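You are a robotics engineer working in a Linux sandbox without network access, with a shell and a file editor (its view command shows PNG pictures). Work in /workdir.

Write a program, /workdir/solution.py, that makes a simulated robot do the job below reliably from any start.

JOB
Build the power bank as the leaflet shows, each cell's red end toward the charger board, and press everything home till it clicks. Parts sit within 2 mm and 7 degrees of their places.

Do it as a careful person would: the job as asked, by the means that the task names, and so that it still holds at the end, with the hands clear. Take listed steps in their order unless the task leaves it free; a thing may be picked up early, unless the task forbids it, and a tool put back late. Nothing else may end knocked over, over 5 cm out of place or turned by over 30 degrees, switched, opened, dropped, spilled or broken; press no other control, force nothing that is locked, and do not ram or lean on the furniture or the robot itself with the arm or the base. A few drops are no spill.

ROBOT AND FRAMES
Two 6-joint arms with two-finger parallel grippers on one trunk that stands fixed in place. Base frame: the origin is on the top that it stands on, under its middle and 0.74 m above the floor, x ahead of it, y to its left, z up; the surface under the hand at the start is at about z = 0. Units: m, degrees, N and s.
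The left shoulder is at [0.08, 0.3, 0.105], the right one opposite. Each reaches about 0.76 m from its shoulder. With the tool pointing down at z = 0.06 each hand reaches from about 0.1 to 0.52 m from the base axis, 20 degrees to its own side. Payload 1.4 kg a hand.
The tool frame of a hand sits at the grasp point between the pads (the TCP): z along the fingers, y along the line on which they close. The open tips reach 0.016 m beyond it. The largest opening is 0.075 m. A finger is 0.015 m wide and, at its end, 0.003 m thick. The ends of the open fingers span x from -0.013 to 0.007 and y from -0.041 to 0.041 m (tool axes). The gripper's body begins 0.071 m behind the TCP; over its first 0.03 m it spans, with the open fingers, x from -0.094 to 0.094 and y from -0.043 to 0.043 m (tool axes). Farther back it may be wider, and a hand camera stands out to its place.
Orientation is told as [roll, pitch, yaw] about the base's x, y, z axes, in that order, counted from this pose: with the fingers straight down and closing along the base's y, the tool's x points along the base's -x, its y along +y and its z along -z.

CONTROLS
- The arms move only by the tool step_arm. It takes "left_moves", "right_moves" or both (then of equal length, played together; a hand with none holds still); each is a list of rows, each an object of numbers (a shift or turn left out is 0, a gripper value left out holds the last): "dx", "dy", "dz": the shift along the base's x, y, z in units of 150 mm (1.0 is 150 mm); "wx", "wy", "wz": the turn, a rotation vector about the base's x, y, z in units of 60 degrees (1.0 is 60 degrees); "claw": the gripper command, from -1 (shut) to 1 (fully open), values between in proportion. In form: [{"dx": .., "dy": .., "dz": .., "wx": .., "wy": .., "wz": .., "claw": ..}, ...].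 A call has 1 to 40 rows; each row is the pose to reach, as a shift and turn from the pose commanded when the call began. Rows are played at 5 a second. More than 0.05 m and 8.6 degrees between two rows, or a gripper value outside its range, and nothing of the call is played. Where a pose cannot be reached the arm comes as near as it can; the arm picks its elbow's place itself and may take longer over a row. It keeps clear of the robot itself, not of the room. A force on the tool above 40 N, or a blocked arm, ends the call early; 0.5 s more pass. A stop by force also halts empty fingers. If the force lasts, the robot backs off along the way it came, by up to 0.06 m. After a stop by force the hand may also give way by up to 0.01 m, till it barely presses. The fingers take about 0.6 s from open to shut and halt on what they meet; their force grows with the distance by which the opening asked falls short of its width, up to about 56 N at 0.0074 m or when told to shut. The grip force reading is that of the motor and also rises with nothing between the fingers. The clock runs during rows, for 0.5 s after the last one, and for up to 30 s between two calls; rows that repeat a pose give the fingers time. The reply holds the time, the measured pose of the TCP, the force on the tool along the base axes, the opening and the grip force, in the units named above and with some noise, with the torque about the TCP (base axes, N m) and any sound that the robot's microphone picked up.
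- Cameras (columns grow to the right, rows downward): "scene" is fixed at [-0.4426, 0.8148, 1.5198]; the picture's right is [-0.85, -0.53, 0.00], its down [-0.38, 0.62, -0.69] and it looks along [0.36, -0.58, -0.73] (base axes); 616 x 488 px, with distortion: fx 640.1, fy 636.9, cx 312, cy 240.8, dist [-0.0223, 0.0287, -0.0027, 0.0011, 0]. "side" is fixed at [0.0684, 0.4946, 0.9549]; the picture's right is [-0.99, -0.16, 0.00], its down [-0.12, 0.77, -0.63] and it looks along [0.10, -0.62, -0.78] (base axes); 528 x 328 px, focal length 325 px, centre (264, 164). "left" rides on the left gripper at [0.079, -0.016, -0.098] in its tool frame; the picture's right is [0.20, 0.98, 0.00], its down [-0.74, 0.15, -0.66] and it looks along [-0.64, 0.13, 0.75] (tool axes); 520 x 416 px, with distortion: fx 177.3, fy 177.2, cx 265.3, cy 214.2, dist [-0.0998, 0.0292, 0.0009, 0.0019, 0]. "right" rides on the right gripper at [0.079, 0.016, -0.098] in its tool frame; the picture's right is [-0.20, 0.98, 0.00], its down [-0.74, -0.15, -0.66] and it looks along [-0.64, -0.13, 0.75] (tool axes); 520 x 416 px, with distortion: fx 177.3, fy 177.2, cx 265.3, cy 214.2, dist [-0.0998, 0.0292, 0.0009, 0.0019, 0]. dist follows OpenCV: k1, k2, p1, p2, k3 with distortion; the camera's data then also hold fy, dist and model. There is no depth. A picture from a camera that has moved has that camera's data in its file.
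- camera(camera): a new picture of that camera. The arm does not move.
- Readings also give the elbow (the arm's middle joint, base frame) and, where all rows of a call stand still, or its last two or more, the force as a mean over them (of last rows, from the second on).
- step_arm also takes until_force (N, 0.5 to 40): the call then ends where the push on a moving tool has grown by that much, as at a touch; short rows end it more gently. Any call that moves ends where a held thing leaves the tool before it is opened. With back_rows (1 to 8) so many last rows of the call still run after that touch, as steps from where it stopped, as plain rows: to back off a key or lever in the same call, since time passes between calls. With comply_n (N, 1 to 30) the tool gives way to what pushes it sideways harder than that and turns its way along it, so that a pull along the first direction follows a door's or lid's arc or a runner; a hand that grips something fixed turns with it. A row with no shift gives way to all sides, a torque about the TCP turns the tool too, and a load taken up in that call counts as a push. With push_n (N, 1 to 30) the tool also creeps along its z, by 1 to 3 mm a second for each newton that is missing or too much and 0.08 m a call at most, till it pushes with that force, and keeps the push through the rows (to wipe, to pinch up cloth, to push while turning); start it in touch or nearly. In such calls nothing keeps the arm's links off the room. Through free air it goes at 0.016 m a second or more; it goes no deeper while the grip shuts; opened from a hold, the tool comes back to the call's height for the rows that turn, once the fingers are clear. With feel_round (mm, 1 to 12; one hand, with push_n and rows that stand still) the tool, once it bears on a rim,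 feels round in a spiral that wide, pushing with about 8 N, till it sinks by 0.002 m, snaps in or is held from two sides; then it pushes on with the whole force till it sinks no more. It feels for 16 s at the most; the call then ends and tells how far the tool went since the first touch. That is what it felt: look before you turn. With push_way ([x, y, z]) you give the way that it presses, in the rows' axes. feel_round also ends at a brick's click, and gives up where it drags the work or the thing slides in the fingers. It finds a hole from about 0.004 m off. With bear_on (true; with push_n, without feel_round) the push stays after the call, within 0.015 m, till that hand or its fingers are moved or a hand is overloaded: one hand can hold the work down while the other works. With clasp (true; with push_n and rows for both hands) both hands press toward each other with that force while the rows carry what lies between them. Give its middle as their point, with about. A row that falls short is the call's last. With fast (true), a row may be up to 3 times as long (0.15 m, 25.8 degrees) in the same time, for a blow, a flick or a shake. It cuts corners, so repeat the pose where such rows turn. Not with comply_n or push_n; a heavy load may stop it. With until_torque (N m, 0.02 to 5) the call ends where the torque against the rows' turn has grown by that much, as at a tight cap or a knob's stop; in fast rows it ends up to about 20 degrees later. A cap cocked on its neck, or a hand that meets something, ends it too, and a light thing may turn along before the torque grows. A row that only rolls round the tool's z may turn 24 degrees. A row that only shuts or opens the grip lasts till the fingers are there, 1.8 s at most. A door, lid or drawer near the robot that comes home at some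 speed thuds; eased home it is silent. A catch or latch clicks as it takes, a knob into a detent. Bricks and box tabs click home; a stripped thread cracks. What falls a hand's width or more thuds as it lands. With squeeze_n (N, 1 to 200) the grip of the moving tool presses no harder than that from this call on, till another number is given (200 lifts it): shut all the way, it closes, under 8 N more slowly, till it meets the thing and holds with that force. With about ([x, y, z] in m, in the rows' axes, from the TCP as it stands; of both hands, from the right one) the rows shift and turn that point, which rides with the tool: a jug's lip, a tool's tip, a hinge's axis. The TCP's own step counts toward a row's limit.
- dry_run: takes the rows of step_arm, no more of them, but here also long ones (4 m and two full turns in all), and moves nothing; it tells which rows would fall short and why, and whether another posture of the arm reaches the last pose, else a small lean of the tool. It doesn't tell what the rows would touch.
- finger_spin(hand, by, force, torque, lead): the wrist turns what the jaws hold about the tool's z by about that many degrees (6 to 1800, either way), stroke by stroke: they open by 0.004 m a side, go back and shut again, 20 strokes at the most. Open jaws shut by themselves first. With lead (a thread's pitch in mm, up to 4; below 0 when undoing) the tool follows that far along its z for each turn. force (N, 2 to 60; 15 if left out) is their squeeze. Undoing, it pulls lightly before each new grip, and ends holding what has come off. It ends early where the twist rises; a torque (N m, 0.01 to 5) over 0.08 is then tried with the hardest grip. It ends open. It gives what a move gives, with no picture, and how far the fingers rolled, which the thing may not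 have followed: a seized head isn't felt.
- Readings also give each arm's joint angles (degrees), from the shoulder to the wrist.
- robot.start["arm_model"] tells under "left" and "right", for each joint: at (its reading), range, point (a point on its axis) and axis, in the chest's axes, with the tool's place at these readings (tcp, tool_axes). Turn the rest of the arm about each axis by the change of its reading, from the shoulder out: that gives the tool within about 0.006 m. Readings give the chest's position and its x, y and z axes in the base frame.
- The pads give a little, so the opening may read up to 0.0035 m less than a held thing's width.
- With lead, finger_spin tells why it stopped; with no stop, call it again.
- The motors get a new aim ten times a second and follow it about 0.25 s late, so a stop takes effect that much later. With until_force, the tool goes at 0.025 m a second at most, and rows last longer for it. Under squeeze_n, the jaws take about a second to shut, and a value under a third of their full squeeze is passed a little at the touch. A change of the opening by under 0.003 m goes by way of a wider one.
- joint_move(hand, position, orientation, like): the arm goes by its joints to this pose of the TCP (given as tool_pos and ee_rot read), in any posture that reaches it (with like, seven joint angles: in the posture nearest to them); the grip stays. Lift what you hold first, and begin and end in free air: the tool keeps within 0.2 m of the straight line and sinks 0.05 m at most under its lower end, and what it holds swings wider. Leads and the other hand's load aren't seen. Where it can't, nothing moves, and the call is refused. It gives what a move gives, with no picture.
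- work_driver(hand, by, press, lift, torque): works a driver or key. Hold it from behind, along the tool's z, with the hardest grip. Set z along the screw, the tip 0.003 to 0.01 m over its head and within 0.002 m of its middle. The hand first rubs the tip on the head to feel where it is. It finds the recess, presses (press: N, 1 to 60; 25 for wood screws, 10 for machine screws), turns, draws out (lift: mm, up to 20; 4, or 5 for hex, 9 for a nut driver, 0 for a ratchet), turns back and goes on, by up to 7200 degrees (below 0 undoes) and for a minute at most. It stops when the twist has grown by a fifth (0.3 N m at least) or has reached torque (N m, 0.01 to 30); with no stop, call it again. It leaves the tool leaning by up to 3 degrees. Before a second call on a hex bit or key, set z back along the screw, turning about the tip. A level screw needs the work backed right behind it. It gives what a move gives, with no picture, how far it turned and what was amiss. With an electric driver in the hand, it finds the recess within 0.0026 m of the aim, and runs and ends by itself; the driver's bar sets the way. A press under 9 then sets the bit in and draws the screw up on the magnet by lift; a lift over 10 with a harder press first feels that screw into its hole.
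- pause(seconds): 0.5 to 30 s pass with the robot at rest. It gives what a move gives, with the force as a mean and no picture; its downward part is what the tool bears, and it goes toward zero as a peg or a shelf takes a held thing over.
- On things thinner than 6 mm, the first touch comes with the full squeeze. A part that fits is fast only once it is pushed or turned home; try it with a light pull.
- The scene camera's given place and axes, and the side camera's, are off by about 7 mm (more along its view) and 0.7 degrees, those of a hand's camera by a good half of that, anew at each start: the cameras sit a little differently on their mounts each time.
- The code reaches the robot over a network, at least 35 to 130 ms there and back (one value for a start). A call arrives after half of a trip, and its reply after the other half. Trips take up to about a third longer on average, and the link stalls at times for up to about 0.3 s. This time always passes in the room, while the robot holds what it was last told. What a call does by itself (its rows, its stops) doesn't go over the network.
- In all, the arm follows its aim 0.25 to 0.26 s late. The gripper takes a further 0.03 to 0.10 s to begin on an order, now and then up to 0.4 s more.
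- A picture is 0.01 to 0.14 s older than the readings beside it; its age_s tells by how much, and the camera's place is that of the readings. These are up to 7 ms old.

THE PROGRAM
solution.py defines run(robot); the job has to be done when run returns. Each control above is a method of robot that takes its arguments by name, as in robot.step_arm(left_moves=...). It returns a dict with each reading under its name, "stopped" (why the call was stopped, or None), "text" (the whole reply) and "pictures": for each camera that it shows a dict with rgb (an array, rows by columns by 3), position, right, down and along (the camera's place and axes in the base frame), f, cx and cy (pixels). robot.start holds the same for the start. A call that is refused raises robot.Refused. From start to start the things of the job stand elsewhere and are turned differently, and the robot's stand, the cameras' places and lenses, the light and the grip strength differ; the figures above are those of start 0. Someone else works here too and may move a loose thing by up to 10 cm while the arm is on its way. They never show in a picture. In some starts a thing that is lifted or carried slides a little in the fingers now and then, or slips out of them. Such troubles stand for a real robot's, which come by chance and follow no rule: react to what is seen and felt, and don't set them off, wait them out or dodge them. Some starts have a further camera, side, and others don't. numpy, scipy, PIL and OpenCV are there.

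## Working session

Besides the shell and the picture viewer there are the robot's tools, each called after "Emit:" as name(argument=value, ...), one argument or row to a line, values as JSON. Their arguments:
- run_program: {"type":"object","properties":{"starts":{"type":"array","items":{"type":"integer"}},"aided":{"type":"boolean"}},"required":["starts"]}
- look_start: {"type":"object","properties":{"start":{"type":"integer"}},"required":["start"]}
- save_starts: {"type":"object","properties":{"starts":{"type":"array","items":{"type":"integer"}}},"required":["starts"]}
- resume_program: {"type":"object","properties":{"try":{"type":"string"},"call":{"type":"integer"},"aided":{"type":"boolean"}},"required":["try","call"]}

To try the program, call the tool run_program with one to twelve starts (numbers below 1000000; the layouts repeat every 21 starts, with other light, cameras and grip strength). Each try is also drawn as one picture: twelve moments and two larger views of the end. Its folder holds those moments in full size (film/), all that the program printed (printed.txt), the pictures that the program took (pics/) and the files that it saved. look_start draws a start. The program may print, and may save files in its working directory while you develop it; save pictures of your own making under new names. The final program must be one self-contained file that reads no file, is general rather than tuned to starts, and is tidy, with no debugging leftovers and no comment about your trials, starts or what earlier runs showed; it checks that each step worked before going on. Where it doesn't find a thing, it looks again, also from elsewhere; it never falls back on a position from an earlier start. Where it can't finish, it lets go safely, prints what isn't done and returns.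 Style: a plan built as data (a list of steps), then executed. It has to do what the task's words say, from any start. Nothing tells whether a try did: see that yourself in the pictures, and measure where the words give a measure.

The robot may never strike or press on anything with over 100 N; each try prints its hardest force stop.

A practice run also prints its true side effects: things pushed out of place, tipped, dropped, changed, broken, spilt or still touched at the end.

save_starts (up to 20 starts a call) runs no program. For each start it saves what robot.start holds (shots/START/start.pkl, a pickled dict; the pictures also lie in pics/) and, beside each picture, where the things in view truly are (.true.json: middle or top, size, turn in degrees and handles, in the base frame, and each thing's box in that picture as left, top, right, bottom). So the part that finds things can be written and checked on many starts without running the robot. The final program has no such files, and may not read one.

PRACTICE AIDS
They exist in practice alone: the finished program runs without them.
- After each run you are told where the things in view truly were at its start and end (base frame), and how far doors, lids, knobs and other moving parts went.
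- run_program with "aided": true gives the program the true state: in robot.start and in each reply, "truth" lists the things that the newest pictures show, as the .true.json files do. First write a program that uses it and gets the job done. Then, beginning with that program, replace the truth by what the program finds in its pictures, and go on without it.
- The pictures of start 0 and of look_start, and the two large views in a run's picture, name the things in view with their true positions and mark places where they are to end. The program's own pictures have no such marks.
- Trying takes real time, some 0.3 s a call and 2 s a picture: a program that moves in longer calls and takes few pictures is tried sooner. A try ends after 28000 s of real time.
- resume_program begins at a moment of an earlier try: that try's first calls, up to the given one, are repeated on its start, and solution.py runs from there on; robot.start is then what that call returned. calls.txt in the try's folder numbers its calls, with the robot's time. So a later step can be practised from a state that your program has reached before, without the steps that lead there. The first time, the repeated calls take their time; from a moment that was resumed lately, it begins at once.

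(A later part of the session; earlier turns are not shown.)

```bash
cd /workdir && cat src/d_arm.py src/e_kit.py src/f_room.py
```

```text
# ---------------------------------------------------------------- the arm

JOINTS = [0, 1, 3, 4, 5, 6]
STIFFNESS = np.array([85, 85, 85, 10, 10, 10]) * np.pi / 180 * 1000
DRAG = np.array([0.3, 0.42, 0.55, 0.45, 0.4, 0.35])
SHIVER = np.array([1.3, 1.7, -1.7, 1.3, -1.3, 1.3])


class Chain:
    """The arm's kinematics, with errors: offsets of the joints, the stand's height and lean, the sag."""

    # Joint offsets, their sag under the hand's weight, the stand's height and lean, the hand's mounting.
    DOUBTS = np.array([3, 3, 3, 3, 3, 0.2, 0.2, 1.5, 1.5, 3, 0.5, 0.5, 1.5, 1, 1.5, 0.3, 0.3])

    def __init__(self, start):
        model, chest = start['arm_model']['right'], np.array(start['chest position'])
        self.zero, self.limits = np.array(model['at'])[JOINTS], np.array(model['range'])[JOINTS]
        self.points = 1000 * (np.array(model['point'])[JOINTS] + chest)
        self.axes = unit(np.array(model['axis'])[JOINTS])
        self.rest = from_axes(1000 * (model['tcp'] + chest), *model['tool_axes']) @ TIP
        self.foot = self.points[0] * (1, 1, 0)
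        self.set_errors(np.zeros(len(self.DOUBTS)))

    def set_errors(self, errors):
        self.errors = errors
        self.offsets, self.sag = np.r_[0, errors[:5]], np.r_[0, errors[5:9], 0]
        self.stand = frame((0, 0, errors[9]), (*errors[10:12], 0))
        self.hand = self.rest @ frame(errors[12:15], (*errors[15:17], 0))

    def stiff_links(self, angles):
        pose, points, axes = self.stand, [], []
        for point, axis, angle in zip(self.points, self.axes, np.radians(angles)):
            points.append(pose[:3, :3] @ point + pose[:3, 3])
            axes.append(pose[:3, :3] @ axis)
            turn = np.eye(4)
            turn[:3, :3] = cv2.Rodrigues(axis * angle)[0]
            turn[:3, 3] = point - turn[:3, :3] @ point
            pose = pose @ turn
        return pose @ self.hand, np.array(points), np.array(axes)

    def links(self, joints):
        """The hand's pose, and a point on each joint's axis and that axis."""
        angles = joints + self.offsets - self.zero
        pose, points, axes = self.stiff_links(angles)
        if not self.sag.any():
            return pose, points, axes
        levers = carry(pose, (-40, 0, -110)) - points
        return self.stiff_links(angles + self.sag * (levers[:, 0] * axes[:, 1] - levers[:, 1] * axes[:, 0]) / 100)

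    def pose(self, joints):
        return self.links(joints)[0]

    def rates(self, joints):
        """The hand's pose, and the step that it makes for a degree of each joint."""
        pose, points, axes = self.links(joints)
        return pose, np.vstack([np.radians(np.cross(axes, pose[:3, 3] - points)).T, axes.T])

    def solve(self, pose, joints=None):
        """The joint angles for a pose of the hand, or None."""
        if joints is None:
            wrist = carry(pose, (-45, 0, -150)) - self.foot
            swing = heading(wrist)
            joints = np.array([swing, 15, 95, 60, 90, wrapped(swing - heading(np.cross(pose[:3, 1], UP)))])
        for _ in range(20):
            now, rates = self.rates(joints)
            error = offset(pose, now)
            if np.abs(error).max() < 1e-3:
                return joints
            change = np.linalg.solve(rates.T @ rates + 1e-5 * np.eye(6), rates.T @ error)
            joints = joints + change * min(1, 30 / np.abs(change).max())
        return None

    def calibrate(self, sights):
        """Fits the errors to sights of one thing at rest: pairs of a view and the thing's fit there."""
        held = [inverse(view.hand) @ fit.pose for view, fit in sights]
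        weights = [np.linalg.cholesky(np.linalg.inv(fit.doubt + spread(0.5, 0.5, 0.5, 0.2, 0.2, 0.2))).T
                   for _, fit in sights]

        def thing(guess):
            return frame((guess[0], guess[1], 0), (0, 0, guess[2]))

        def misfit(guess):
            self.set_errors(guess[3:])
            return np.concatenate([weight @ offset(self.pose(view.joints) @ lay, thing(guess))
                                   for (view, _), lay, weight in zip(sights, held, weights)])

        first = sights[0][1].pose
        guess = np.r_[first[:2, 3], heading(first[:3, 0]), self.errors]
        prior = np.diag(np.r_[0, 0, 0, self.DOUBTS ** -2.0])
        for width in (1000, 1000, 10, 4, 3):
            gaps = misfit(guess)
            slopes = np.array([misfit(guess + 0.05 * step) - gaps for step in np.eye(len(guess))]) / 0.05
            trust = np.repeat(1 / (1 + (length(gaps.reshape(-1, 6)) / width) ** 2), 6)
            guess = guess - np.linalg.solve(slopes * trust @ slopes.T + prior, slopes * trust @ gaps + prior @ guess)
        return thing(guess), length(misfit(guess).reshape(-1, 6))

    def slack(self, joints):
        return np.minimum(joints - self.limits[:, 0], self.limits[:, 1] - joints).min()


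class Arm:
    """The right arm. Its soft joints are steered one by one, allowing for their friction."""

    def __init__(self, robot):
        self.robot = robot
        self.told, self.chain = Chain(robot.start), Chain(robot.start)
        self.read(robot.start)
        self.aim, self.goal = self.reading, self.joints
        self.trim = np.zeros(6)
        self.clicks = 0

    def read(self, reply):
        turn = Rotation.from_euler('xyz', reply['right_ee_rot'], degrees=True).as_rotvec(degrees=True)
        self.reading = frame(1000 * np.array(reply['right_tool_pos']), turn) @ DOWN
        rough = np.array(reply['right_joint angles'])[JOINTS]
        joints = self.told.solve(self.reading @ TIP, rough)
        self.joints = rough if joints is None else joints
        self.opening = 1000 * reply['right_width']
        self.force = np.array(reply.get('right_mean force', reply['right_force']))

    @property
    def pose(self):
        return self.chain.pose(self.joints)

    def solve(self, pose):
        joints = self.chain.solve(pose, self.goal)
        if joints is None:
            raise Trouble('a pose is out of reach')
        return joints

    def play(self, path, opening=None, **options):
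        """Sends the joint angles of the path as rows; tells whether all of them were played."""
        poses, last = [], self.aim
        for joints in path:
            pose = self.told.pose(joints + self.trim) @ inverse(TIP)
            step = offset(pose, last)
            count = int(max(length(step[:3]) / 45, length(step[3:]) / 8)) + 1
            poses += [nudged(last, step * (k + 1) / count) for k in range(count)]
            last = pose
        self.goal = path[-1]
        for first in range(0, len(poses), 40):
            some = poses[first:first + 40]
            rows = [dict(zip(('dx', 'dy', 'dz', 'wx', 'wy', 'wz'), (offset(p, self.aim) / np.repeat((150, 60), 3)).tolist()))
                    for p in some]
            if opening is not None:
                rows = [dict(row, claw=float(np.clip(opening / 37.5 - 1, -1, 1))) for row in rows]
            reply = self.robot.step_arm(right_moves=rows, **options)
            self.read(reply)
            self.clicks += reply['text'].count('click')
            if reply['stopped'] or 'out of reach' in reply['text'] or 'would meet' in reply['text']:
                self.aim, self.goal = self.reading, self.joints
                return False
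            self.aim = some[-1]
        return True

    def glide(self, pose, opening=None, pace=8, push=0, start=None):
        """Goes straight to the pose, leading each joint by its friction, and pushes down there (N)."""
        start = self.chain.pose(self.goal) if start is None else start
        step = offset(pose, start)
        count = int(max(length(step[:3]) / pace, length(step[3:]) / 5)) + 1
        path = [self.solve(nudged(start, step * k / count)) for k in range(count + 1)]
        led = [b + DRAG * np.clip((b - a) / (0.1 / count), -1, 1) for a, b in zip(path, path[1:])]
        if push:
            bend = -push * np.degrees(self.chain.rates(path[-1])[1][2]) / STIFFNESS
            led += [led[-1] + bend * share for share in np.linspace(0, 1, int(push / 3) + 2)[1:]]
        done = self.play(led + led[-1:], opening)
        if done:
            self.goal = path[-1]
        return done

    def shiver(self, joints, opening=None):
        """Goes to the joint angles with a dying shiver, which frees the joints from their friction."""
        return self.play([joints + SHIVER * size * (-1) ** k for k, size in enumerate(np.linspace(1, 0, 12))], opening)

    def settle(self, pose, within=0.7, opening=None, tries=4):
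        """Brings the fingertips to the pose, as read from the joints; returns how far off they stay."""
        joints = self.solve(pose)
        for _ in range(tries):
            if not self.shiver(joints, opening):
                raise Trouble('the arm was stopped')
            error = offset(self.pose, pose)
            self.trim = np.clip(self.trim + 0.4 * (joints - self.joints), -1.5, 1.5)
            if length(error[:2]) < within and abs(error[2]) < 2 * within:
                break
        return length(error[:2])

    def grip(self, opening, squeeze=None, rows=4):
        """Moves the fingers alone."""
        row = {'claw': float(np.clip(opening / 37.5 - 1, -1, 1))}
        reply = self.robot.step_arm(right_moves=[row] * rows, **({'squeeze_n': squeeze} if squeeze else {}))
        self.read(reply)
        self.clicks += reply['text'].count('click')
        if reply['stopped']:
            self.aim, self.goal = self.reading, self.joints


# ---------------------------------------------------------------- the kit

@dataclass
class Hint:
    """A patch of colour that gives a part away: its sizes, where on the part it lies, and the
    headings that the part may have, counted from the patch's."""
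    colour: str
    long: tuple
    short: tuple
    anchor: tuple
    headings: tuple


def around(*middles, reach=5):
    return tuple(m + d for m in middles for d in (-reach, 0, reach))


def strip_hints(colour):
    return [Hint(colour, (42, 85), (1, 50), (0, 0, 10), around(90, reach=6))]


HINTS = {
    'shell': [Hint('white', (110, 260), (45, 130), (0, 0, 15), around(0, reach=4) + (-9, 9))],
    'lid': [Hint('blue', (120, 225), (45, 105), (0, 0, 5), around(0, 180, reach=4))],
    'cell': [Hint('green', (38, 90), (10, 40), (4, 0, 0), around(0, 180, reach=8)),
             Hint('red', (8, 36), (4, 26), (-28.5, 0, 0), tuple(range(0, 360, 12)))],
    'strap': [Hint('orange', (45, 90), (7, 36), (0, 0, 5), around(90))],
    'board': [Hint('silver', (9, 30), (7, 24), (-4.5, y, 8), around(0, 90, 180, 270, reach=12)) for y in (-21, 21)],
    'display': [Hint('cyan', (7, 28), (4, 22), (0, 0, 16), tuple(range(0, 180, 12)))],
    'cap': [Hint('blue', (6, 34), (4, 18), (0, 0, 8), (0,))],
    'red strip': strip_hints('red'), 'yellow strip': strip_hints('yellow'), 'black strip': strip_hints('shade'),
}

# The heights at which a part's frame may lie: on its holder or a tray, or on the table.
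LEVELS = {
    'shell': (0,), 'lid': (16.4, 0), 'cell': (9, 15), 'strap': (10, 0), 'board': (13, 0), 'display': (0, 5),
    'cap': (0, 5), 'red strip': (5,), 'yellow strip': (5,), 'black strip': (5,),
}

# Points that show more of a colour than those opposite, and so tell a part's two ends apart.
TELLS = {
    'shell': ('red', np.array([(x, y, 3.9) for x in (-47, 23.2) for y in (-22, 0, 22)])),
    'lid': ('gap', np.array([(x, y, 5.4) for x in (-76, -72) for y in (-1, 3, 7)])),
}

LOOSE = spread(10, 10, 3, 2, 2, 10)


def merit(fit):
    return fit.support * fit.seen ** 0.3


def best_fit(view, kind, poses, span, doubt=LOOSE, others=(), reach=4):
    """The best fit that starts from one of the poses, or None if the picture bears none out."""
    shape, fits = SHAPES[kind], []
    for pose in view.search(shape, poses, span, others):
        fit = view.fit(shape, pose, doubt, others, reach=reach)
        if fit.support > 0.6 and fit.seen > 0.35 and view.likeness(shape, fit.pose, others) > 0.5:
            fits.append(fit)
    return max(fits, key=merit, default=None)


def right_way_round(view, kind, fit):
    """Turns the fit end for end if need be; tells whether the picture settles that."""
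    if kind not in TELLS:
        return True
    colour, points = TELLS[kind]
    ends = [carry(fit.pose, points * (s, s, 1)) for s in (1, -1)]
    tints = [view.tint_at(p[seen], colour).mean() if (seen := view.in_sight(p)).sum() >= 3 else np.nan for p in ends]
    if tints[1] > tints[0]:
        fit.pose = fit.pose @ frame(turn=(0, 0, 180))
    return abs(tints[1] - tints[0]) > 12


def sightings(view, kind, wanted, doubt=LOOSE, reach=4):
    """Fits of all the parts of a kind that the view shows at places that are wanted."""
    found = []
    for hint in HINTS[kind]:
        levels = LEVELS[kind]
        for middle, long, short, angle in view.patches(hint.colour, levels[0] + hint.anchor[2]):
            known = any(SHAPES[kind].distance(carry(inverse(f.pose), middle)) < 5 for f in found)
            if known or not (hint.long[0] < long < hint.long[1] and hint.short[0] < short < hint.short[1] and wanted(middle)):
                continue
            spots = [view.on_level(view.pixels(middle), level + hint.anchor[2]) for level in levels]
            poses = [frame(spot, (0, 0, angle + turn)) @ frame(-np.array(hint.anchor))
                     for spot in spots for turn in hint.headings]
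            fit = best_fit(view, kind, poses, 5 + 0.1 * long, doubt, reach=reach)
            if fit and right_way_round(view, kind, fit):
                found.append(fit)
    return found


# ---------------------------------------------------------------- the room

# Balls that cover the hand but for its fingers: middle, radius, and the radius kept from the arm itself.
HAND_BALLS = np.array([(77, 16, -100, 23, 23), (-45, 0, -110, 48, 0), (-17, 36, -80, 26, 45), (-17, -36, -80, 26, 45),
                       (-15, 45, -55, 20, 28), (-15, -45, -55, 20, 28), (-45, 42, -65, 20, 0), (-45, -42, -65, 20, 0)], float)
LEAFLET_LEAN = np.radians(22)
CRUISE = 42


def load_of(opening, kind=None, hold=None):
    """The corners of the fingers, and of the part that they hold, in the hand's frame."""
    fingers = [finger_points(side, opening)[:2].reshape(-1, 3) for side in (-1, 1)]
    return np.vstack(fingers + ([carry(inverse(hold), SHAPES[kind].corners)] if kind else []))


def distance_to_segment(points, a, b):
    share = np.clip((points - a) @ (b - a) / ((b - a) @ (b - a)), 0, 1)
    return length(points - a - share[:, None] * (b - a))


class Room:
    """What the arm keeps clear of. Until the wall and the leaflets are seen, it assumes them close by."""

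    def __init__(self, chain):
        self.chain = chain
        self.wall = frame((300, -630, 0), (0, 0, -90))
        self.stand = frame((470, -300, 0))
        self.leaflets = np.arange(-500, 700, 10.0)

    def measure(self, views):
        """Finds the lines where the table meets the wall and the leaflets; their x points off the table."""
        self.wall = self.border(views, -90, range(270, 520, 4), np.arange(20, 420, 8.0)) @ frame((10, 0, 0))
        self.stand = self.border(views, 0, range(380, 560, 4), np.arange(-280, 100, 8.0))
        along = np.arange(-500, 700, 10.0)
        behind = carry(self.stand, [(x, y, 0) for y in along for x in (12, 20, 28)])
        self.leaflets = along[~(share_shown(views, 'table', behind).reshape(-1, 3).mean(1) > 0.6)]

    def border(self, views, way, distances, along):
        best, distances = [], np.array(distances)
        for turn in np.arange(-8, 8.1, 1):
            line_frame = frame(self.chain.foot, (0, 0, way + turn))
            points = carry(line_frame, [(x, y, 0) for x in distances for y in along])
            table = share_shown(views, 'table', points).reshape(len(distances), -1)
            steps = np.nan_to_num(table[:-4] + table[1:-3] - table[3:-1] - table[4:]).mean(1) / 2
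            best.append((steps.max(), line_frame @ frame((distances[steps.argmax() + 2], 0, 0))))
        contrast, pose = max(best, key=lambda b: b[0])
        if contrast < 0.15:
            raise Trouble("the table's border was not seen")
        return pose

    def gaps(self, points):
        """How far each point is from the wall, the leaflets and the mast."""
        x, y, z = carry(inverse(self.stand), points).T
        before = z * np.sin(LEAFLET_LEAN) - x * np.cos(LEAFLET_LEAN)
        beside = np.abs(y[:, None] - np.r_[self.leaflets, 1e4]).min(1) - 10
        return np.min([-carry(inverse(self.wall), points)[:, 0], np.maximum(before, beside), length(points[:, :2]) - 62], 0)

    def gap(self, joints, load):
        """The least room that the arm has, and its load: the corners of the fingers and of what they hold."""
        hand, points, _ = self.chain.links(joints)
        balls, sizes, load = carry(hand, HAND_BALLS[:, :3]), HAND_BALLS[:, 3], carry(hand, load)
        column = self.chain.foot, self.chain.foot + (0, 0, 70)
        return np.concatenate([
            self.gaps(points[2:]) - (45, 48, 55, 45), self.gaps(balls) - sizes, self.gaps(load), balls[:, 2] - sizes,
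            distance_to_segment(balls, *column) - HAND_BALLS[:, 4] - 30, distance_to_segment(load, *column) - 38,
            distance_to_segment(balls, points[1], points[2]) - HAND_BALLS[:, 4] - 27]).min()

    def strain(self, pose, load):
        """How awkward a pose of the hand is; inf if the arm cannot take it."""
        joints = self.chain.solve(pose)
        if joints is None:
            return np.inf
        slack, gap = self.chain.slack(joints), self.gap(joints, load)
        if slack < 2.5 or gap < 8:
            return np.inf
        return abs(joints[5]) / 60 + np.exp((10 - slack) / 5) + np.exp((25 - gap) / 10)

    def leg(self, a, b):
        """Joint angles from a to b, along which the fingertips' height changes evenly."""
        ends = self.chain.pose(a), self.chain.pose(b)
        count = int(max(np.abs(b - a).max() / 7, length(ends[1][:3, 3] - ends[0][:3, 3]) / 35)) + 2
        path = []
        for share in np.sin(np.linspace(0, np.pi / 2, count + 1)[1:]) * 0.4 + np.linspace(0, 0.6, count + 1)[1:]:
            joints = a + share * (b - a)
            pose = self.chain.pose(joints)
            lack = ends[0][2, 3] + share * (ends[1][2, 3] - ends[0][2, 3]) - pose[2, 3]
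            level = self.chain.solve(raised(pose, lack), joints)
            path.append(level if level is not None and (lack > 0 or self.chain.slack(level) > 2) else joints)
        return path

    def route(self, start, goal, load):
        """A clear way between two sets of joint angles: direct, or by poses nearer to the middle."""
        def hub(joints):
            swing = np.clip(joints[0], -30, 30)
            pose = frame(self.chain.foot + 240 * direction(swing) + (0, 0, 70), (0, 0, swing - joints[5])) @ DOWN
            return self.chain.solve(pose, np.r_[swing, 10, 100, 60, 90, joints[5]])

        least = min(self.gap(start, load) - 3, self.gap(goal, load) - 3, 15)
        for stops in ([], [hub(start)], [hub(goal)], [hub(start), hub(goal)]):
            stops = [start, *stops, goal]
            path = [joints for a, b in zip(stops, stops[1:]) for joints in self.leg(a, b)]
            if all(self.gap(joints, load) > least for joints in path):
                return path
        raise Trouble('there is no clear way')


def share_shown(views, colour, points):
    """For each point, the share of the views that show the colour there, the nearer ones counting more."""
    shown = np.array([view.shows(colour, points) for view in views])
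    weights = np.array([length(points - view.camera[:3, 3]) ** -4 for view in views]) * np.isfinite(shown)
    return np.nansum(shown * weights, 0) / np.where(weights.any(0), weights.sum(0), np.nan)
```

```bash
cd /workdir && cat src/g_grips.py src/h_bench.py src/i_work.py src/j_plan.py
```

```text
# ---------------------------------------------------------------- grips

@dataclass
class Grip:
    """A way to hold a part: between which point's sides, turned how, how wide, and how far the tips
    reach beyond that point. One that does not fit serves only to move the part."""
    point: tuple
    yaw: float
    width: float
    depth: float
    fits: bool = True
    cost: float = 0.0

    def hold(self, pitch=0, roll=0, skew=0):
        """The hand's pose in the part's frame."""
        return (frame(self.point, (0, 0, self.yaw + skew)) @ DOWN @ frame(turn=(0, pitch, 0)) @ frame(turn=(roll, 0, 0)) @
                frame((0, 0, self.depth)))


def both_ways(point, yaw, *rest, **options):
    return [Grip(point, yaw + turn, *rest, **options) for turn in (0, 180)]


STRIP_GRIPS = both_ways((0, 0, 14.5), 90, 3, 2)
GRIPS = {
    'board': both_ways((-3, 0, 6.5), 0, 54.6, 2),
    'cap': [Grip((0, 0, 11), 0, 8, 3)],
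    'display': [Grip((0, y, 12), 90, 14, 3, cost=abs(y) / 4) for y in (-3, 0, 3)] + [Grip((0, 0, 11), 0, 18, 3, False)],
    'red strip': STRIP_GRIPS, 'yellow strip': STRIP_GRIPS, 'black strip': STRIP_GRIPS,
    'cell': both_ways((0, 0, 0), 0, 18, 3) + both_ways((0, 0, 0), 90, 65, 3, False) +
            [grip for x in (-16, 16) for grip in both_ways((x, 0, 0), 0, 18, 3, cost=2)],
    'strap': [Grip((0, 0, 5), 90, 14, 2), Grip((0, 0, 5), 0, 68, 2, cost=1)],
    'lid': both_ways((0, 0, 4), 0, 68, 2),
}

# The turns about its upright axis that leave a part as it is.
TWINS = {'cap': range(0, 360, 15), 'display': (0, 180), 'strap': (0, 180),
         'red strip': (0, 180), 'yellow strip': (0, 180), 'black strip': (0, 180)}

# How far the hand may pitch, roll and skew from a grip. The pads square the part up as they close.
LEANS = {
    'lid': ((0,), (0,), (0,)), 'board': ((0, 12), (0,), (0,)), 'strap': ((0, 12, 24), (0, 10), (0,)),
    'cell': ((0, 12, 24, 35), (0, 12, 24), (0,)), 'cap': ((0, 12, 24, 35), (0, 10, 20), (0,)),
    'display': ((0, 12, 24, 33), (0, 10, 20), (0, 22)),
}


def either_way(angles):
    return sorted({side * angle for angle in angles for side in (-1, 1)})


def twins(kind, pose):
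    return [pose @ frame(turn=(0, 0, turn)) for turn in TWINS.get(kind, (0,))]


def finger_room(hand, openings, others, floor=-100):
    """The least distance of the fingers, and of the rest of the hand, from the other shapes and the floor."""
    skin = [SKIN[s] + (0, s * opening / 2, 0) for s in (-1, 1) for opening in openings]
    points = carry(hand, np.vstack(skin + [HAND_BALLS[:, :3]]))
    sizes = np.r_[np.zeros(len(points) - len(HAND_BALLS)), HAND_BALLS[:, 3]]
    gaps = [(shape.distance(carry(inverse(pose), points)) - sizes).min() for shape, pose in others
            if (length(points - carry(pose, shape.middle)) - sizes).min() < shape.radius + 3]
    return min(gaps + [points[:, 2].min() - floor])


def underside(kind, pose):
    return carry(pose, SHAPES[kind].corners)[:, 2].min()


def drawn_back(hand, load, height):
    """The hand drawn back along its fingers until none of its load is under that height."""
    lack = max(0, height - carry(hand, load)[:, 2].min())
    return hand @ frame((0, 0, lack / hand[2, 2]))


@dataclass
class Pick:
    """A grip on a part: the hand's pose in the part's frame, its opening, and its hold once the part is lifted."""
    grip: Grip
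    reach: np.ndarray
    opening: float
    hold: np.ndarray
    cost: float


def picks(room, kind, pose, others):
    """The picks that the arm can make, roughly the easiest first."""
    leans = itertools.product(*map(either_way, LEANS.get(kind, ((0, 12, 24), (0,), (0,)))))
    ways = [(grip.cost + sum((np.abs(lean) / (12, 8, 7)) ** 1.5), grip, lean) for lean in leans for grip in GRIPS[kind]]
    floor = min(underside(kind, pose), 5) - 0.5
    for cost, grip, lean in sorted(ways, key=lambda way: way[0]):
        width = grip.width + abs(lean[2]) / 5
        load = load_of(min(width + 8, 75))
        for twin in twins(kind, np.eye(4)):
            reach = twin @ grip.hold(*lean)
            strain = room.strain(pose @ reach, load)
            if strain < np.inf and room.strain(drawn_back(pose @ reach, load, CRUISE + 8), load) < np.inf:
                for spare in (6, 4, 2.2):
                    opening = min(width + 2 * spare, 75)
                    if finger_room(pose @ reach, (opening, grip.width), others, floor) > 0.6:
                        yield Pick(grip, reach, opening, grip.hold(lean[0]), cost + strain + (6 - spare) / 2)
                        break


def drop_height(hand, width, others):
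    """How far above this pose the fingers must stay so that they have room to let go."""
    for height in np.arange(0, 22, 0.5):
        if finger_room(raised(hand, height), (width + 2,), others) > 0.4:
            return height
    return np.inf


def landing(room, kind, hold, width, seat, others):
    """The best of the poses in which the part, held so, can be seated: its cost, and that pose."""
    load = load_of(width, kind, hold)
    options = [(room.strain(twin @ hold, load), twin) for twin in twins(kind, seat)]
    options = [(strain + drop_height(twin @ hold, width, others) / 2, twin) for strain, twin in
               sorted(options, key=lambda option: option[0])[:6]
               if strain < np.inf and room.strain(drawn_back(twin @ hold, load, CRUISE), load) < np.inf]
    return min(options, key=lambda option: option[0], default=(np.inf, seat))


# ---------------------------------------------------------------- the bench

# Places to look from: bearing and distance from the arm's foot, the hand's yaw and its pitch.
FIRST_LOOKS = [(45, 200, 0, 0), (20, 200, 0, 0), (-5, 200, 0, 0), (-30, 200, 0, 0)]
FURTHER_LOOKS = [(-55, 200, 0, 0), (-80, 190, 20, 0), (-55, 350, 0, -12), (-35, 400, 0, -15), (-5, 370, 0, -12),
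                 (25, 390, 0, -15), (50, 330, 0, -10), (65, 200, 0, 0), (30, 170, 0, 22), (-35, 170, 0, 22)]

# The hand's yaw, pitch and roll, and its distance, for the looks at the shell that calibrate the arm.
TOUR = [(0, 0, 0, 60), (45, -20, 0, 70), (95, 0, 0, 60), (55, 15, 0, 80), (10, 0, 20, 70), (0, 22, 0, 70),
        (-10, 0, -20, 70), (-55, 15, 0, 80), (-95, 0, 0, 60), (-45, -20, 0, 70), (0, -25, 0, 80)]

ROUGH = spread(20, 20, 10, 4, 4, 8)
RESTING = spread(4, 4, 1, 0.6, 0.6, 4)
TABLE = np.stack(np.meshgrid(np.arange(-60, 540, 5.0), np.arange(-740, 100, 5.0), [0], indexing='ij'), -1)[:, :, 0]


def camera_pose(picture):
    return from_axes(1000 * np.array(picture['position']), picture['right'], picture['down'], picture['along'])


def levelled(pose, height=0):
    return frame((*pose[:2, 3], height), (0, 0, heading(pose[:3, 0])))


@dataclass(eq=False)
class Part:
    kind: str
    pose: np.ndarray
    worth: float = 0.0

    @property
    def body(self):
        return SHAPES[self.kind], self.pose

    @property
    def middle(self):
        return carry(self.pose, SHAPES[self.kind].middle)


class Bench:
    """Moves the hand about, and keeps what its camera has shown of the things on the table."""

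    def __init__(self, robot):
        self.robot, self.arm = robot, Arm(robot)
        self.room = Room(self.arm.chain)
        picture = robot.start['pictures']['right']
        self.lens, self.gains = Lens(picture), np.ones(3, np.float32)
        self.mount = self.given = inverse(self.arm.reading @ TIP) @ camera_pose(picture)
        self.shell = None
        self.loose = []
        self.seated = []
        self.held = None
        self.bare = np.zeros(TABLE.shape[:2], bool)

    def assembly(self):
        """The shell and what is seated in it; the seated parts' poses are kept in the shell's frame."""
        return [(SHAPES['shell'], self.shell)] + [(SHAPES[p.kind], self.shell @ p.pose) for p in self.seated]

    def others(self, but=None):
        return self.assembly() + [part.body for part in self.loose if part is not but]

    def load(self, opening=None):
        """The corners of the fingers and of the held part, whose pose is kept in the hand's frame."""
        opening = max(self.arm.opening, opening or 0)
        return load_of(opening, self.held.kind, inverse(self.held.pose)) if self.held else load_of(opening)

    def in_hand(self, view):
        return [(SHAPES[self.held.kind], view.hand @ self.held.pose)] if self.held else []

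    def way(self, pose, opening=None, start=None):
        """Joint angles that lead to the pose over the top of everything on the table."""
        chain, load = self.arm.chain, self.load(opening)
        start = self.arm.goal if start is None else start
        up = chain.solve(drawn_back(chain.pose(start), load, CRUISE), start)
        over, goal = chain.solve(drawn_back(pose, load, CRUISE)), chain.solve(pose)
        if over is None or goal is None:
            raise Trouble('a pose is out of reach')
        up = start if up is None else up
        rise, sink = (self.room.leg(a, b) if np.abs(a - b).max() > 0.3 else [] for a, b in ((start, up), (over, goal)))
        return rise + self.room.route(up, over, load) + sink

    def travel(self, pose, opening=None):
        if not self.arm.play(self.way(pose, opening), opening):
            raise Trouble('the arm was stopped on its way')

    def look(self):
        picture = self.robot.camera(camera='right')['pictures']['right']
        joints = self.arm.told.solve(camera_pose(picture) @ inverse(self.given), self.arm.joints)
        view = View(picture['rgb'] * self.gains, self.lens, joints, self.arm.chain.pose(joints), self.mount, self.arm.opening)
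        return view

    def looks_from(self, poses, openings=(None,)):
        """The views from those of the poses that the arm can take."""
        for pose, opening in zip(poses, itertools.cycle(openings)):
            if self.room.strain(pose, self.load(opening)) < np.inf:
                self.travel(pose, opening)
                yield self.look()

    def outlooks(self, places):
        return [frame(self.arm.chain.foot + distance * direction(bearing) + (0, 0, 110), (0, 0, bearing + yaw)) @
                frame(turn=(0, pitch, 0)) @ DOWN for bearing, distance, yaw, pitch in places]

    def tour(self):
        bearing = heading(self.shell[:3, 3] - self.arm.chain.foot)
        poses = [frame(self.shell[:3, 3] + (0, 0, 24), (0, 0, bearing + yaw)) @ frame(turn=(roll, pitch, 0)) @ DOWN @
                 frame((-30, 0, -distance)) for yaw, pitch, roll, distance in TOUR]
        return [drawn_back(pose, load_of(75), CRUISE + 25) for pose in poses]

    def get_bearings(self):
        """Finds the camera's true place on the hand, the arm's errors, the room and the parts."""
        views = list(self.looks_from(self.outlooks(FIRST_LOOKS), (75, 15)))
        grey = np.mean([view.rgb[375:410, 260:330].mean((0, 1)) for view in views], 0)
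        self.gains = self.gains * (grey.mean() / grey)
        for view in views:
            view.rgb *= grey.mean() / grey
        self.fit_mount(views)
        further = self.looks_from(self.outlooks(FURTHER_LOOKS))
        while not self.calibrate(views):
            views.append(next(further, None))
            if views[-1] is None:
                raise Trouble('the shell is nowhere to be seen')
        for _ in range(4):
            tour = list(self.looks_from(self.tour(), (75, 15)))
            self.fit_mount(views + tour)
            agreeing = self.calibrate(tour + views)
            views = tour + views[:12]
            self.room.measure(views)
            if agreeing >= 10:
                break
            views = list(self.looks_from(self.outlooks(FIRST_LOOKS), (75, 15)))
            self.calibrate(views)
        else:
            raise Trouble('the views of the shell do not agree')
        further = list(self.looks_from(self.outlooks(FURTHER_LOOKS), (15,)))
        self.room.measure(views + further)
        for view in views[-4:] + further:
            self.notice(view)

    def fit_mount(self, views):
        self.mount = find_mount(views, self.given)
        for view in views:
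            view.mount = self.mount

    def calibrate(self, views):
        """Fits the arm's errors and the shell's pose to the views; tells how many of them agree."""
        sights = [(view, fit) for view in views
                  for fit in sightings(view, 'shell', lambda spot: spot[0] < 450 and spot[1] < 0, ROUGH, 6)
                  if fit.support > 0.75 and fit.seen > 0.5]
        if not sights:
            return 0
        self.shell, misfits = self.arm.chain.calibrate(sights)
        for view in views:
            view.hand = self.arm.chain.pose(view.joints)
        return (misfits < 4).sum() if np.mean(misfits < 4) > 0.7 else 1

    def on_table(self, spot):
        """Whether a loose part of the kit can lie at this spot."""
        ahead, aside = carry(inverse(self.room.stand), spot)[:2]
        free = np.abs(self.room.leaflets - aside).min(initial=99) > 10
        inside = (np.abs(carry(inverse(self.shell), spot)[:2]) < (89, 34)).all()
        return -750 < carry(inverse(self.room.wall), spot)[0] < 0 and ahead < 35 * free and spot[0] > 0 and not inside

    def notice(self, view, within=600):
        """Takes note of the bare table and of the loose parts that the view shows near the hand."""
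        self.bare |= view.shows('table', TABLE.reshape(-1, 3)).reshape(self.bare.shape) == 1
        for kind in HINTS:
            if kind != 'shell':
                for fit in sightings(view, kind, lambda spot: self.on_table(spot) and length((spot - view.hand[:3, 3])[:2]) < within):
                    self.note(view, Part(kind, fit.pose), fit)

    def note(self, view, part, fit):
        part.worth = merit(fit) ** 4 * 200 / length(part.middle - view.camera[:3, 3])
        same = [old for old in self.loose if old.kind == part.kind and length((old.middle - part.middle)[:2]) < 16]
        if not same:
            self.loose.append(part)
        elif part.worth > 0.7 * same[0].worth:
            same[0].pose, same[0].worth = part.pose, part.worth

    def find(self, kind):
        """A loose part of that kind, the likeliest first; looks round if none is known."""
        views = self.looks_from(self.outlooks(FIRST_LOOKS + FURTHER_LOOKS), (15,))
        while not (known := [part for part in self.loose if part.kind == kind]):
            view = next(views, None)
            if view is None:
                raise Trouble(f'no {kind} is to be seen')
            self.notice(view)
        return max(known, key=lambda part: part.worth)

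    def confirm(self, part):
        """Looks closely at a loose part and what lies round it; forgets it if it is not there."""
        view = self.look()
        poses = [part.pose @ frame(turn=(0, 0, turn)) for turn in (-6, 0, 6)]
        fit = best_fit(view, part.kind, poses, 12)
        if fit:
            part.pose, part.worth = fit.pose, 9
        else:
            self.loose.remove(part)
        self.notice(view, 110 if fit else 600)
        return fit is not None

    def sight_shell(self, view):
        """Updates the shell's pose from the view; tells whether it shows the shell."""
        others = self.assembly()[1:] + self.in_hand(view)
        fit = view.fit(SHAPES['shell'], levelled(self.shell), RESTING, others, self.shell)
        if fit.support < 0.7:
            poses = [levelled(self.shell) @ frame(turn=(0, 0, turn)) for turn in range(-9, 10, 3)]
            fit = best_fit(view, 'shell', poses, 15, RESTING, self.in_hand(view))
        if fit:
            self.shell = fit.pose
        return fit is not None

    def sight_held(self, view, doubt):
        """Updates the held part's pose in the hand from the view; tells whether it shows the part."""
        pose = view.hand @ self.held.pose
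        axes = np.kron(np.eye(2), view.hand[:3, :3])
        axes[:3, 3:] = np.radians(np.cross(axes[3:, 3:].T, pose[:3, 3] - view.hand[:3, 3])).T
        fit = view.fit(SHAPES[self.held.kind], pose, axes @ doubt @ axes.T)
        if fit.support > 0.6:
            self.held.pose = inverse(view.hand) @ fit.pose
        return fit.support > 0.6


# ---------------------------------------------------------------- the work

GRIPPED = spread(1.5, 0.3, 1.2, 1, 4, 1)
STEADY = spread(0.7, 0.3, 0.7, 0.7, 2, 0.7)
SETTLED = spread(1.5, 1.5, 2, 4, 4, 4)
SQUEEZE = 15


@dataclass
class Step:
    """A part to put in: its place in the shell's frame, the height over that place at which it is
    still clear of everything, and the points of it to press on."""
    name: str
    kind: str
    place: tuple
    clear: float
    presses: list


class Builder(Bench):
    def seat(self, step):
        return self.shell @ frame(step.place)

    def choose(self, part, step):
        """The easiest pick of the part, and its turn on the seat; no turn if it cannot go there directly."""
        best, fallback, landings = None, None, {}
        for count, pick in enumerate(picks(self.room, part.kind, part.pose, self.others(part))):
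            if fallback is None or pick.cost < fallback.cost:
                fallback = pick
            if pick.grip.fits:
                key = pick.hold.tobytes()
                if key not in landings:
                    landings[key] = landing(self.room, part.kind, pick.hold, pick.grip.width, self.seat(step), self.assembly())
                cost, pose = landings[key]
                if cost + pick.cost < (best[0] if best else np.inf):
                    best = cost + pick.cost, pick, inverse(self.seat(step)) @ pose
            if count > 30:
                break
        if fallback is None:
            raise Trouble(f'the {part.kind} cannot be reached')
        return best[1:] if best else (fallback, None)

    def approach(self, step):
        """Brings the open hand over a part for the step; returns that part, the pick and its turn."""
        for _ in range(8):
            part = self.find(step.kind)
            pick, turn = self.choose(part, step)
            load, before = load_of(pick.opening), part.pose
            over = drawn_back(part.pose @ pick.reach, load, CRUISE + 8)
            aside = over @ frame((0, 22 * ('strip' in part.kind), 0))
            self.travel(aside if self.room.strain(aside, load) < np.inf else over, pick.opening)
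            if self.confirm(part):
                hand = part.pose @ pick.reach
                free = finger_room(hand, (pick.opening, pick.grip.width), self.others(part)) > 0.3
                if free and self.room.strain(hand, load) < np.inf:
                    return part, pick, turn
        raise Trouble(f'no {step.kind} was found to pick up')

    def pick_up(self, part, pick):
        arm, hand = self.arm, part.pose @ pick.reach
        top = carry(part.pose, SHAPES[part.kind].corners)[:, 2].max()
        near = drawn_back(hand, load_of(pick.opening), top + 6)
        arm.glide(near)
        arm.settle(near, 1.2)
        arm.glide(hand, pace=6)
        arm.grip(0, SQUEEZE)
        if not -4.5 < arm.opening - pick.grip.width < 2:
            arm.grip(pick.opening)
            arm.glide(near)
            raise Trouble(f'the grip on the {part.kind} failed')
        slip = (inverse(hand) @ arm.pose)[:3, 3] * (1, 0, 1)
        self.loose.remove(part)
        self.held = Part(part.kind, inverse(pick.hold @ frame(slip)))
        arm.glide(raised(hand, 10))

    def align(self, step, turn):
        """Brings the held part to just over its seat; returns the hand's pose at the seat."""
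        def target():
            return self.seat(step) @ turn @ inverse(self.held.pose)

        self.travel(raised(target(), 40 - underside(step.kind, self.seat(step))))
        view = self.look()
        if not self.sight_held(view, GRIPPED):
            raise Trouble(f'the {step.kind} is not where it was gripped')
        if not self.sight_shell(view):
            raise Trouble('the shell has moved')
        self.arm.glide(raised(target(), step.clear))
        for _ in range(4):
            self.arm.settle(raised(target(), step.clear), 0.5)
            view = self.look()
            if not (self.sight_held(view, STEADY) and self.sight_shell(view)):
                raise Trouble('the part or the shell has moved')
            if length(offset(view.hand, target())[:2]) < 0.7:
                break
        return target()

    def let_go(self, hand, width, spare):
        self.arm.grip(width + 2 * spare)
        self.held = None
        self.arm.glide(drawn_back(hand, self.load(), 36))

    def insert(self, step, pick, turn):
        hand = self.align(step, turn)
        hand = raised(hand, drop_height(hand, pick.grip.width, self.assembly()))
        self.arm.glide(hand, pace=4)
        self.let_go(hand, pick.grip.width, 1.2)

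    def inspect(self, step):
        """How the step's part lies, as a step from its seat in the shell's axes; None if it is not there."""
        view = self.look()
        self.sight_shell(view)
        fit = view.fit(SHAPES[step.kind], self.seat(step), SETTLED, self.assembly())
        return offset(inverse(self.shell) @ fit.pose, frame(step.place)) if fit.support > 0.6 else None

    def press(self, step, point, forces):
        """Presses on a point of the part with the shut fingertips until it clicks."""
        now, load = self.arm.pose, load_of(0)
        hands = [self.seat(step) @ Grip(point, yaw, 0, 0).hold(pitch) for yaw in range(0, 360, 90) for pitch in (0, -12, 12, -24, 24)]
        costs = [self.room.strain(hand, load) + length(offset(hand, now)[3:]) / 60 + angle_between(hand[:3, 2], -UP) / 6 +
                 9 * (finger_room(hand, (0,), self.assembly()) < 0.3) for hand in hands]
        hand = hands[np.argmin(costs)]
        near = drawn_back(hand, load, hand[2, 3] + 8)
        self.travel(near, 0) if length(offset(near, now)[3:]) > 30 else self.arm.glide(near, 0)
        self.arm.settle(near, 1)
        clicks = self.arm.clicks
        for force in forces:
            self.arm.glide(hand, pace=4, push=force)
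            if self.arm.clicks > clicks:
                break
        self.arm.glide(drawn_back(hand, load, 36))
        return self.arm.clicks > clicks

    def do(self, step):
        part, pick, turn = self.approach(step)
        self.pick_up(part, pick)
        self.insert(step, pick, turn)
        self.inspect(step)
        for point in step.presses:
            if self.press(step, point, (4, 8, 13, 19, 26)):
                break
        self.inspect(step)
        self.seated.append(Part(step.kind, frame(step.place)))


# ---------------------------------------------------------------- the plan

def make_plan():
    plan = [Step('charger board', 'board', (-73.6, 0, 8.4), 20, [(0, 3, 1.6)]),
            Step('button cap', 'cap', (-68.4, -11.2, 10), 12, [(0, 0, 15)]),
            Step('display', 'display', (-73.6, 3, 10), 19, [(0, 0, 15.2)])]
    plan += [Step(kind, kind, (x, 0, 3.9), 24, [(0, 0, 16.5)])
             for kind, x in (('red strip', -56), ('yellow strip', 14), ('black strip', 84))]
    plan += [Step(f'{lane} cell of the {row} row', 'cell', (x, y, 12.9), 24, [(0, 0, 9)])
             for row, x in (('first', -21), ('second', 49)) for lane, y in (('middle', 0), ('right', -22.05), ('left', 22.05))]
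    plan += [Step(f'{row} strap', 'strap', (x, 0, 17.7), 10, [(0, 0, 6)]) for row, x in (('first', -21), ('second', 49))]
    return plan + [Step('lid', 'lid', (0, 0, 21), 8, [(0, 0, 5.4)])]


def run(robot):
    builder = Builder(robot)
    builder.get_bearings()
    for step in make_plan():
        builder.do(step)
```

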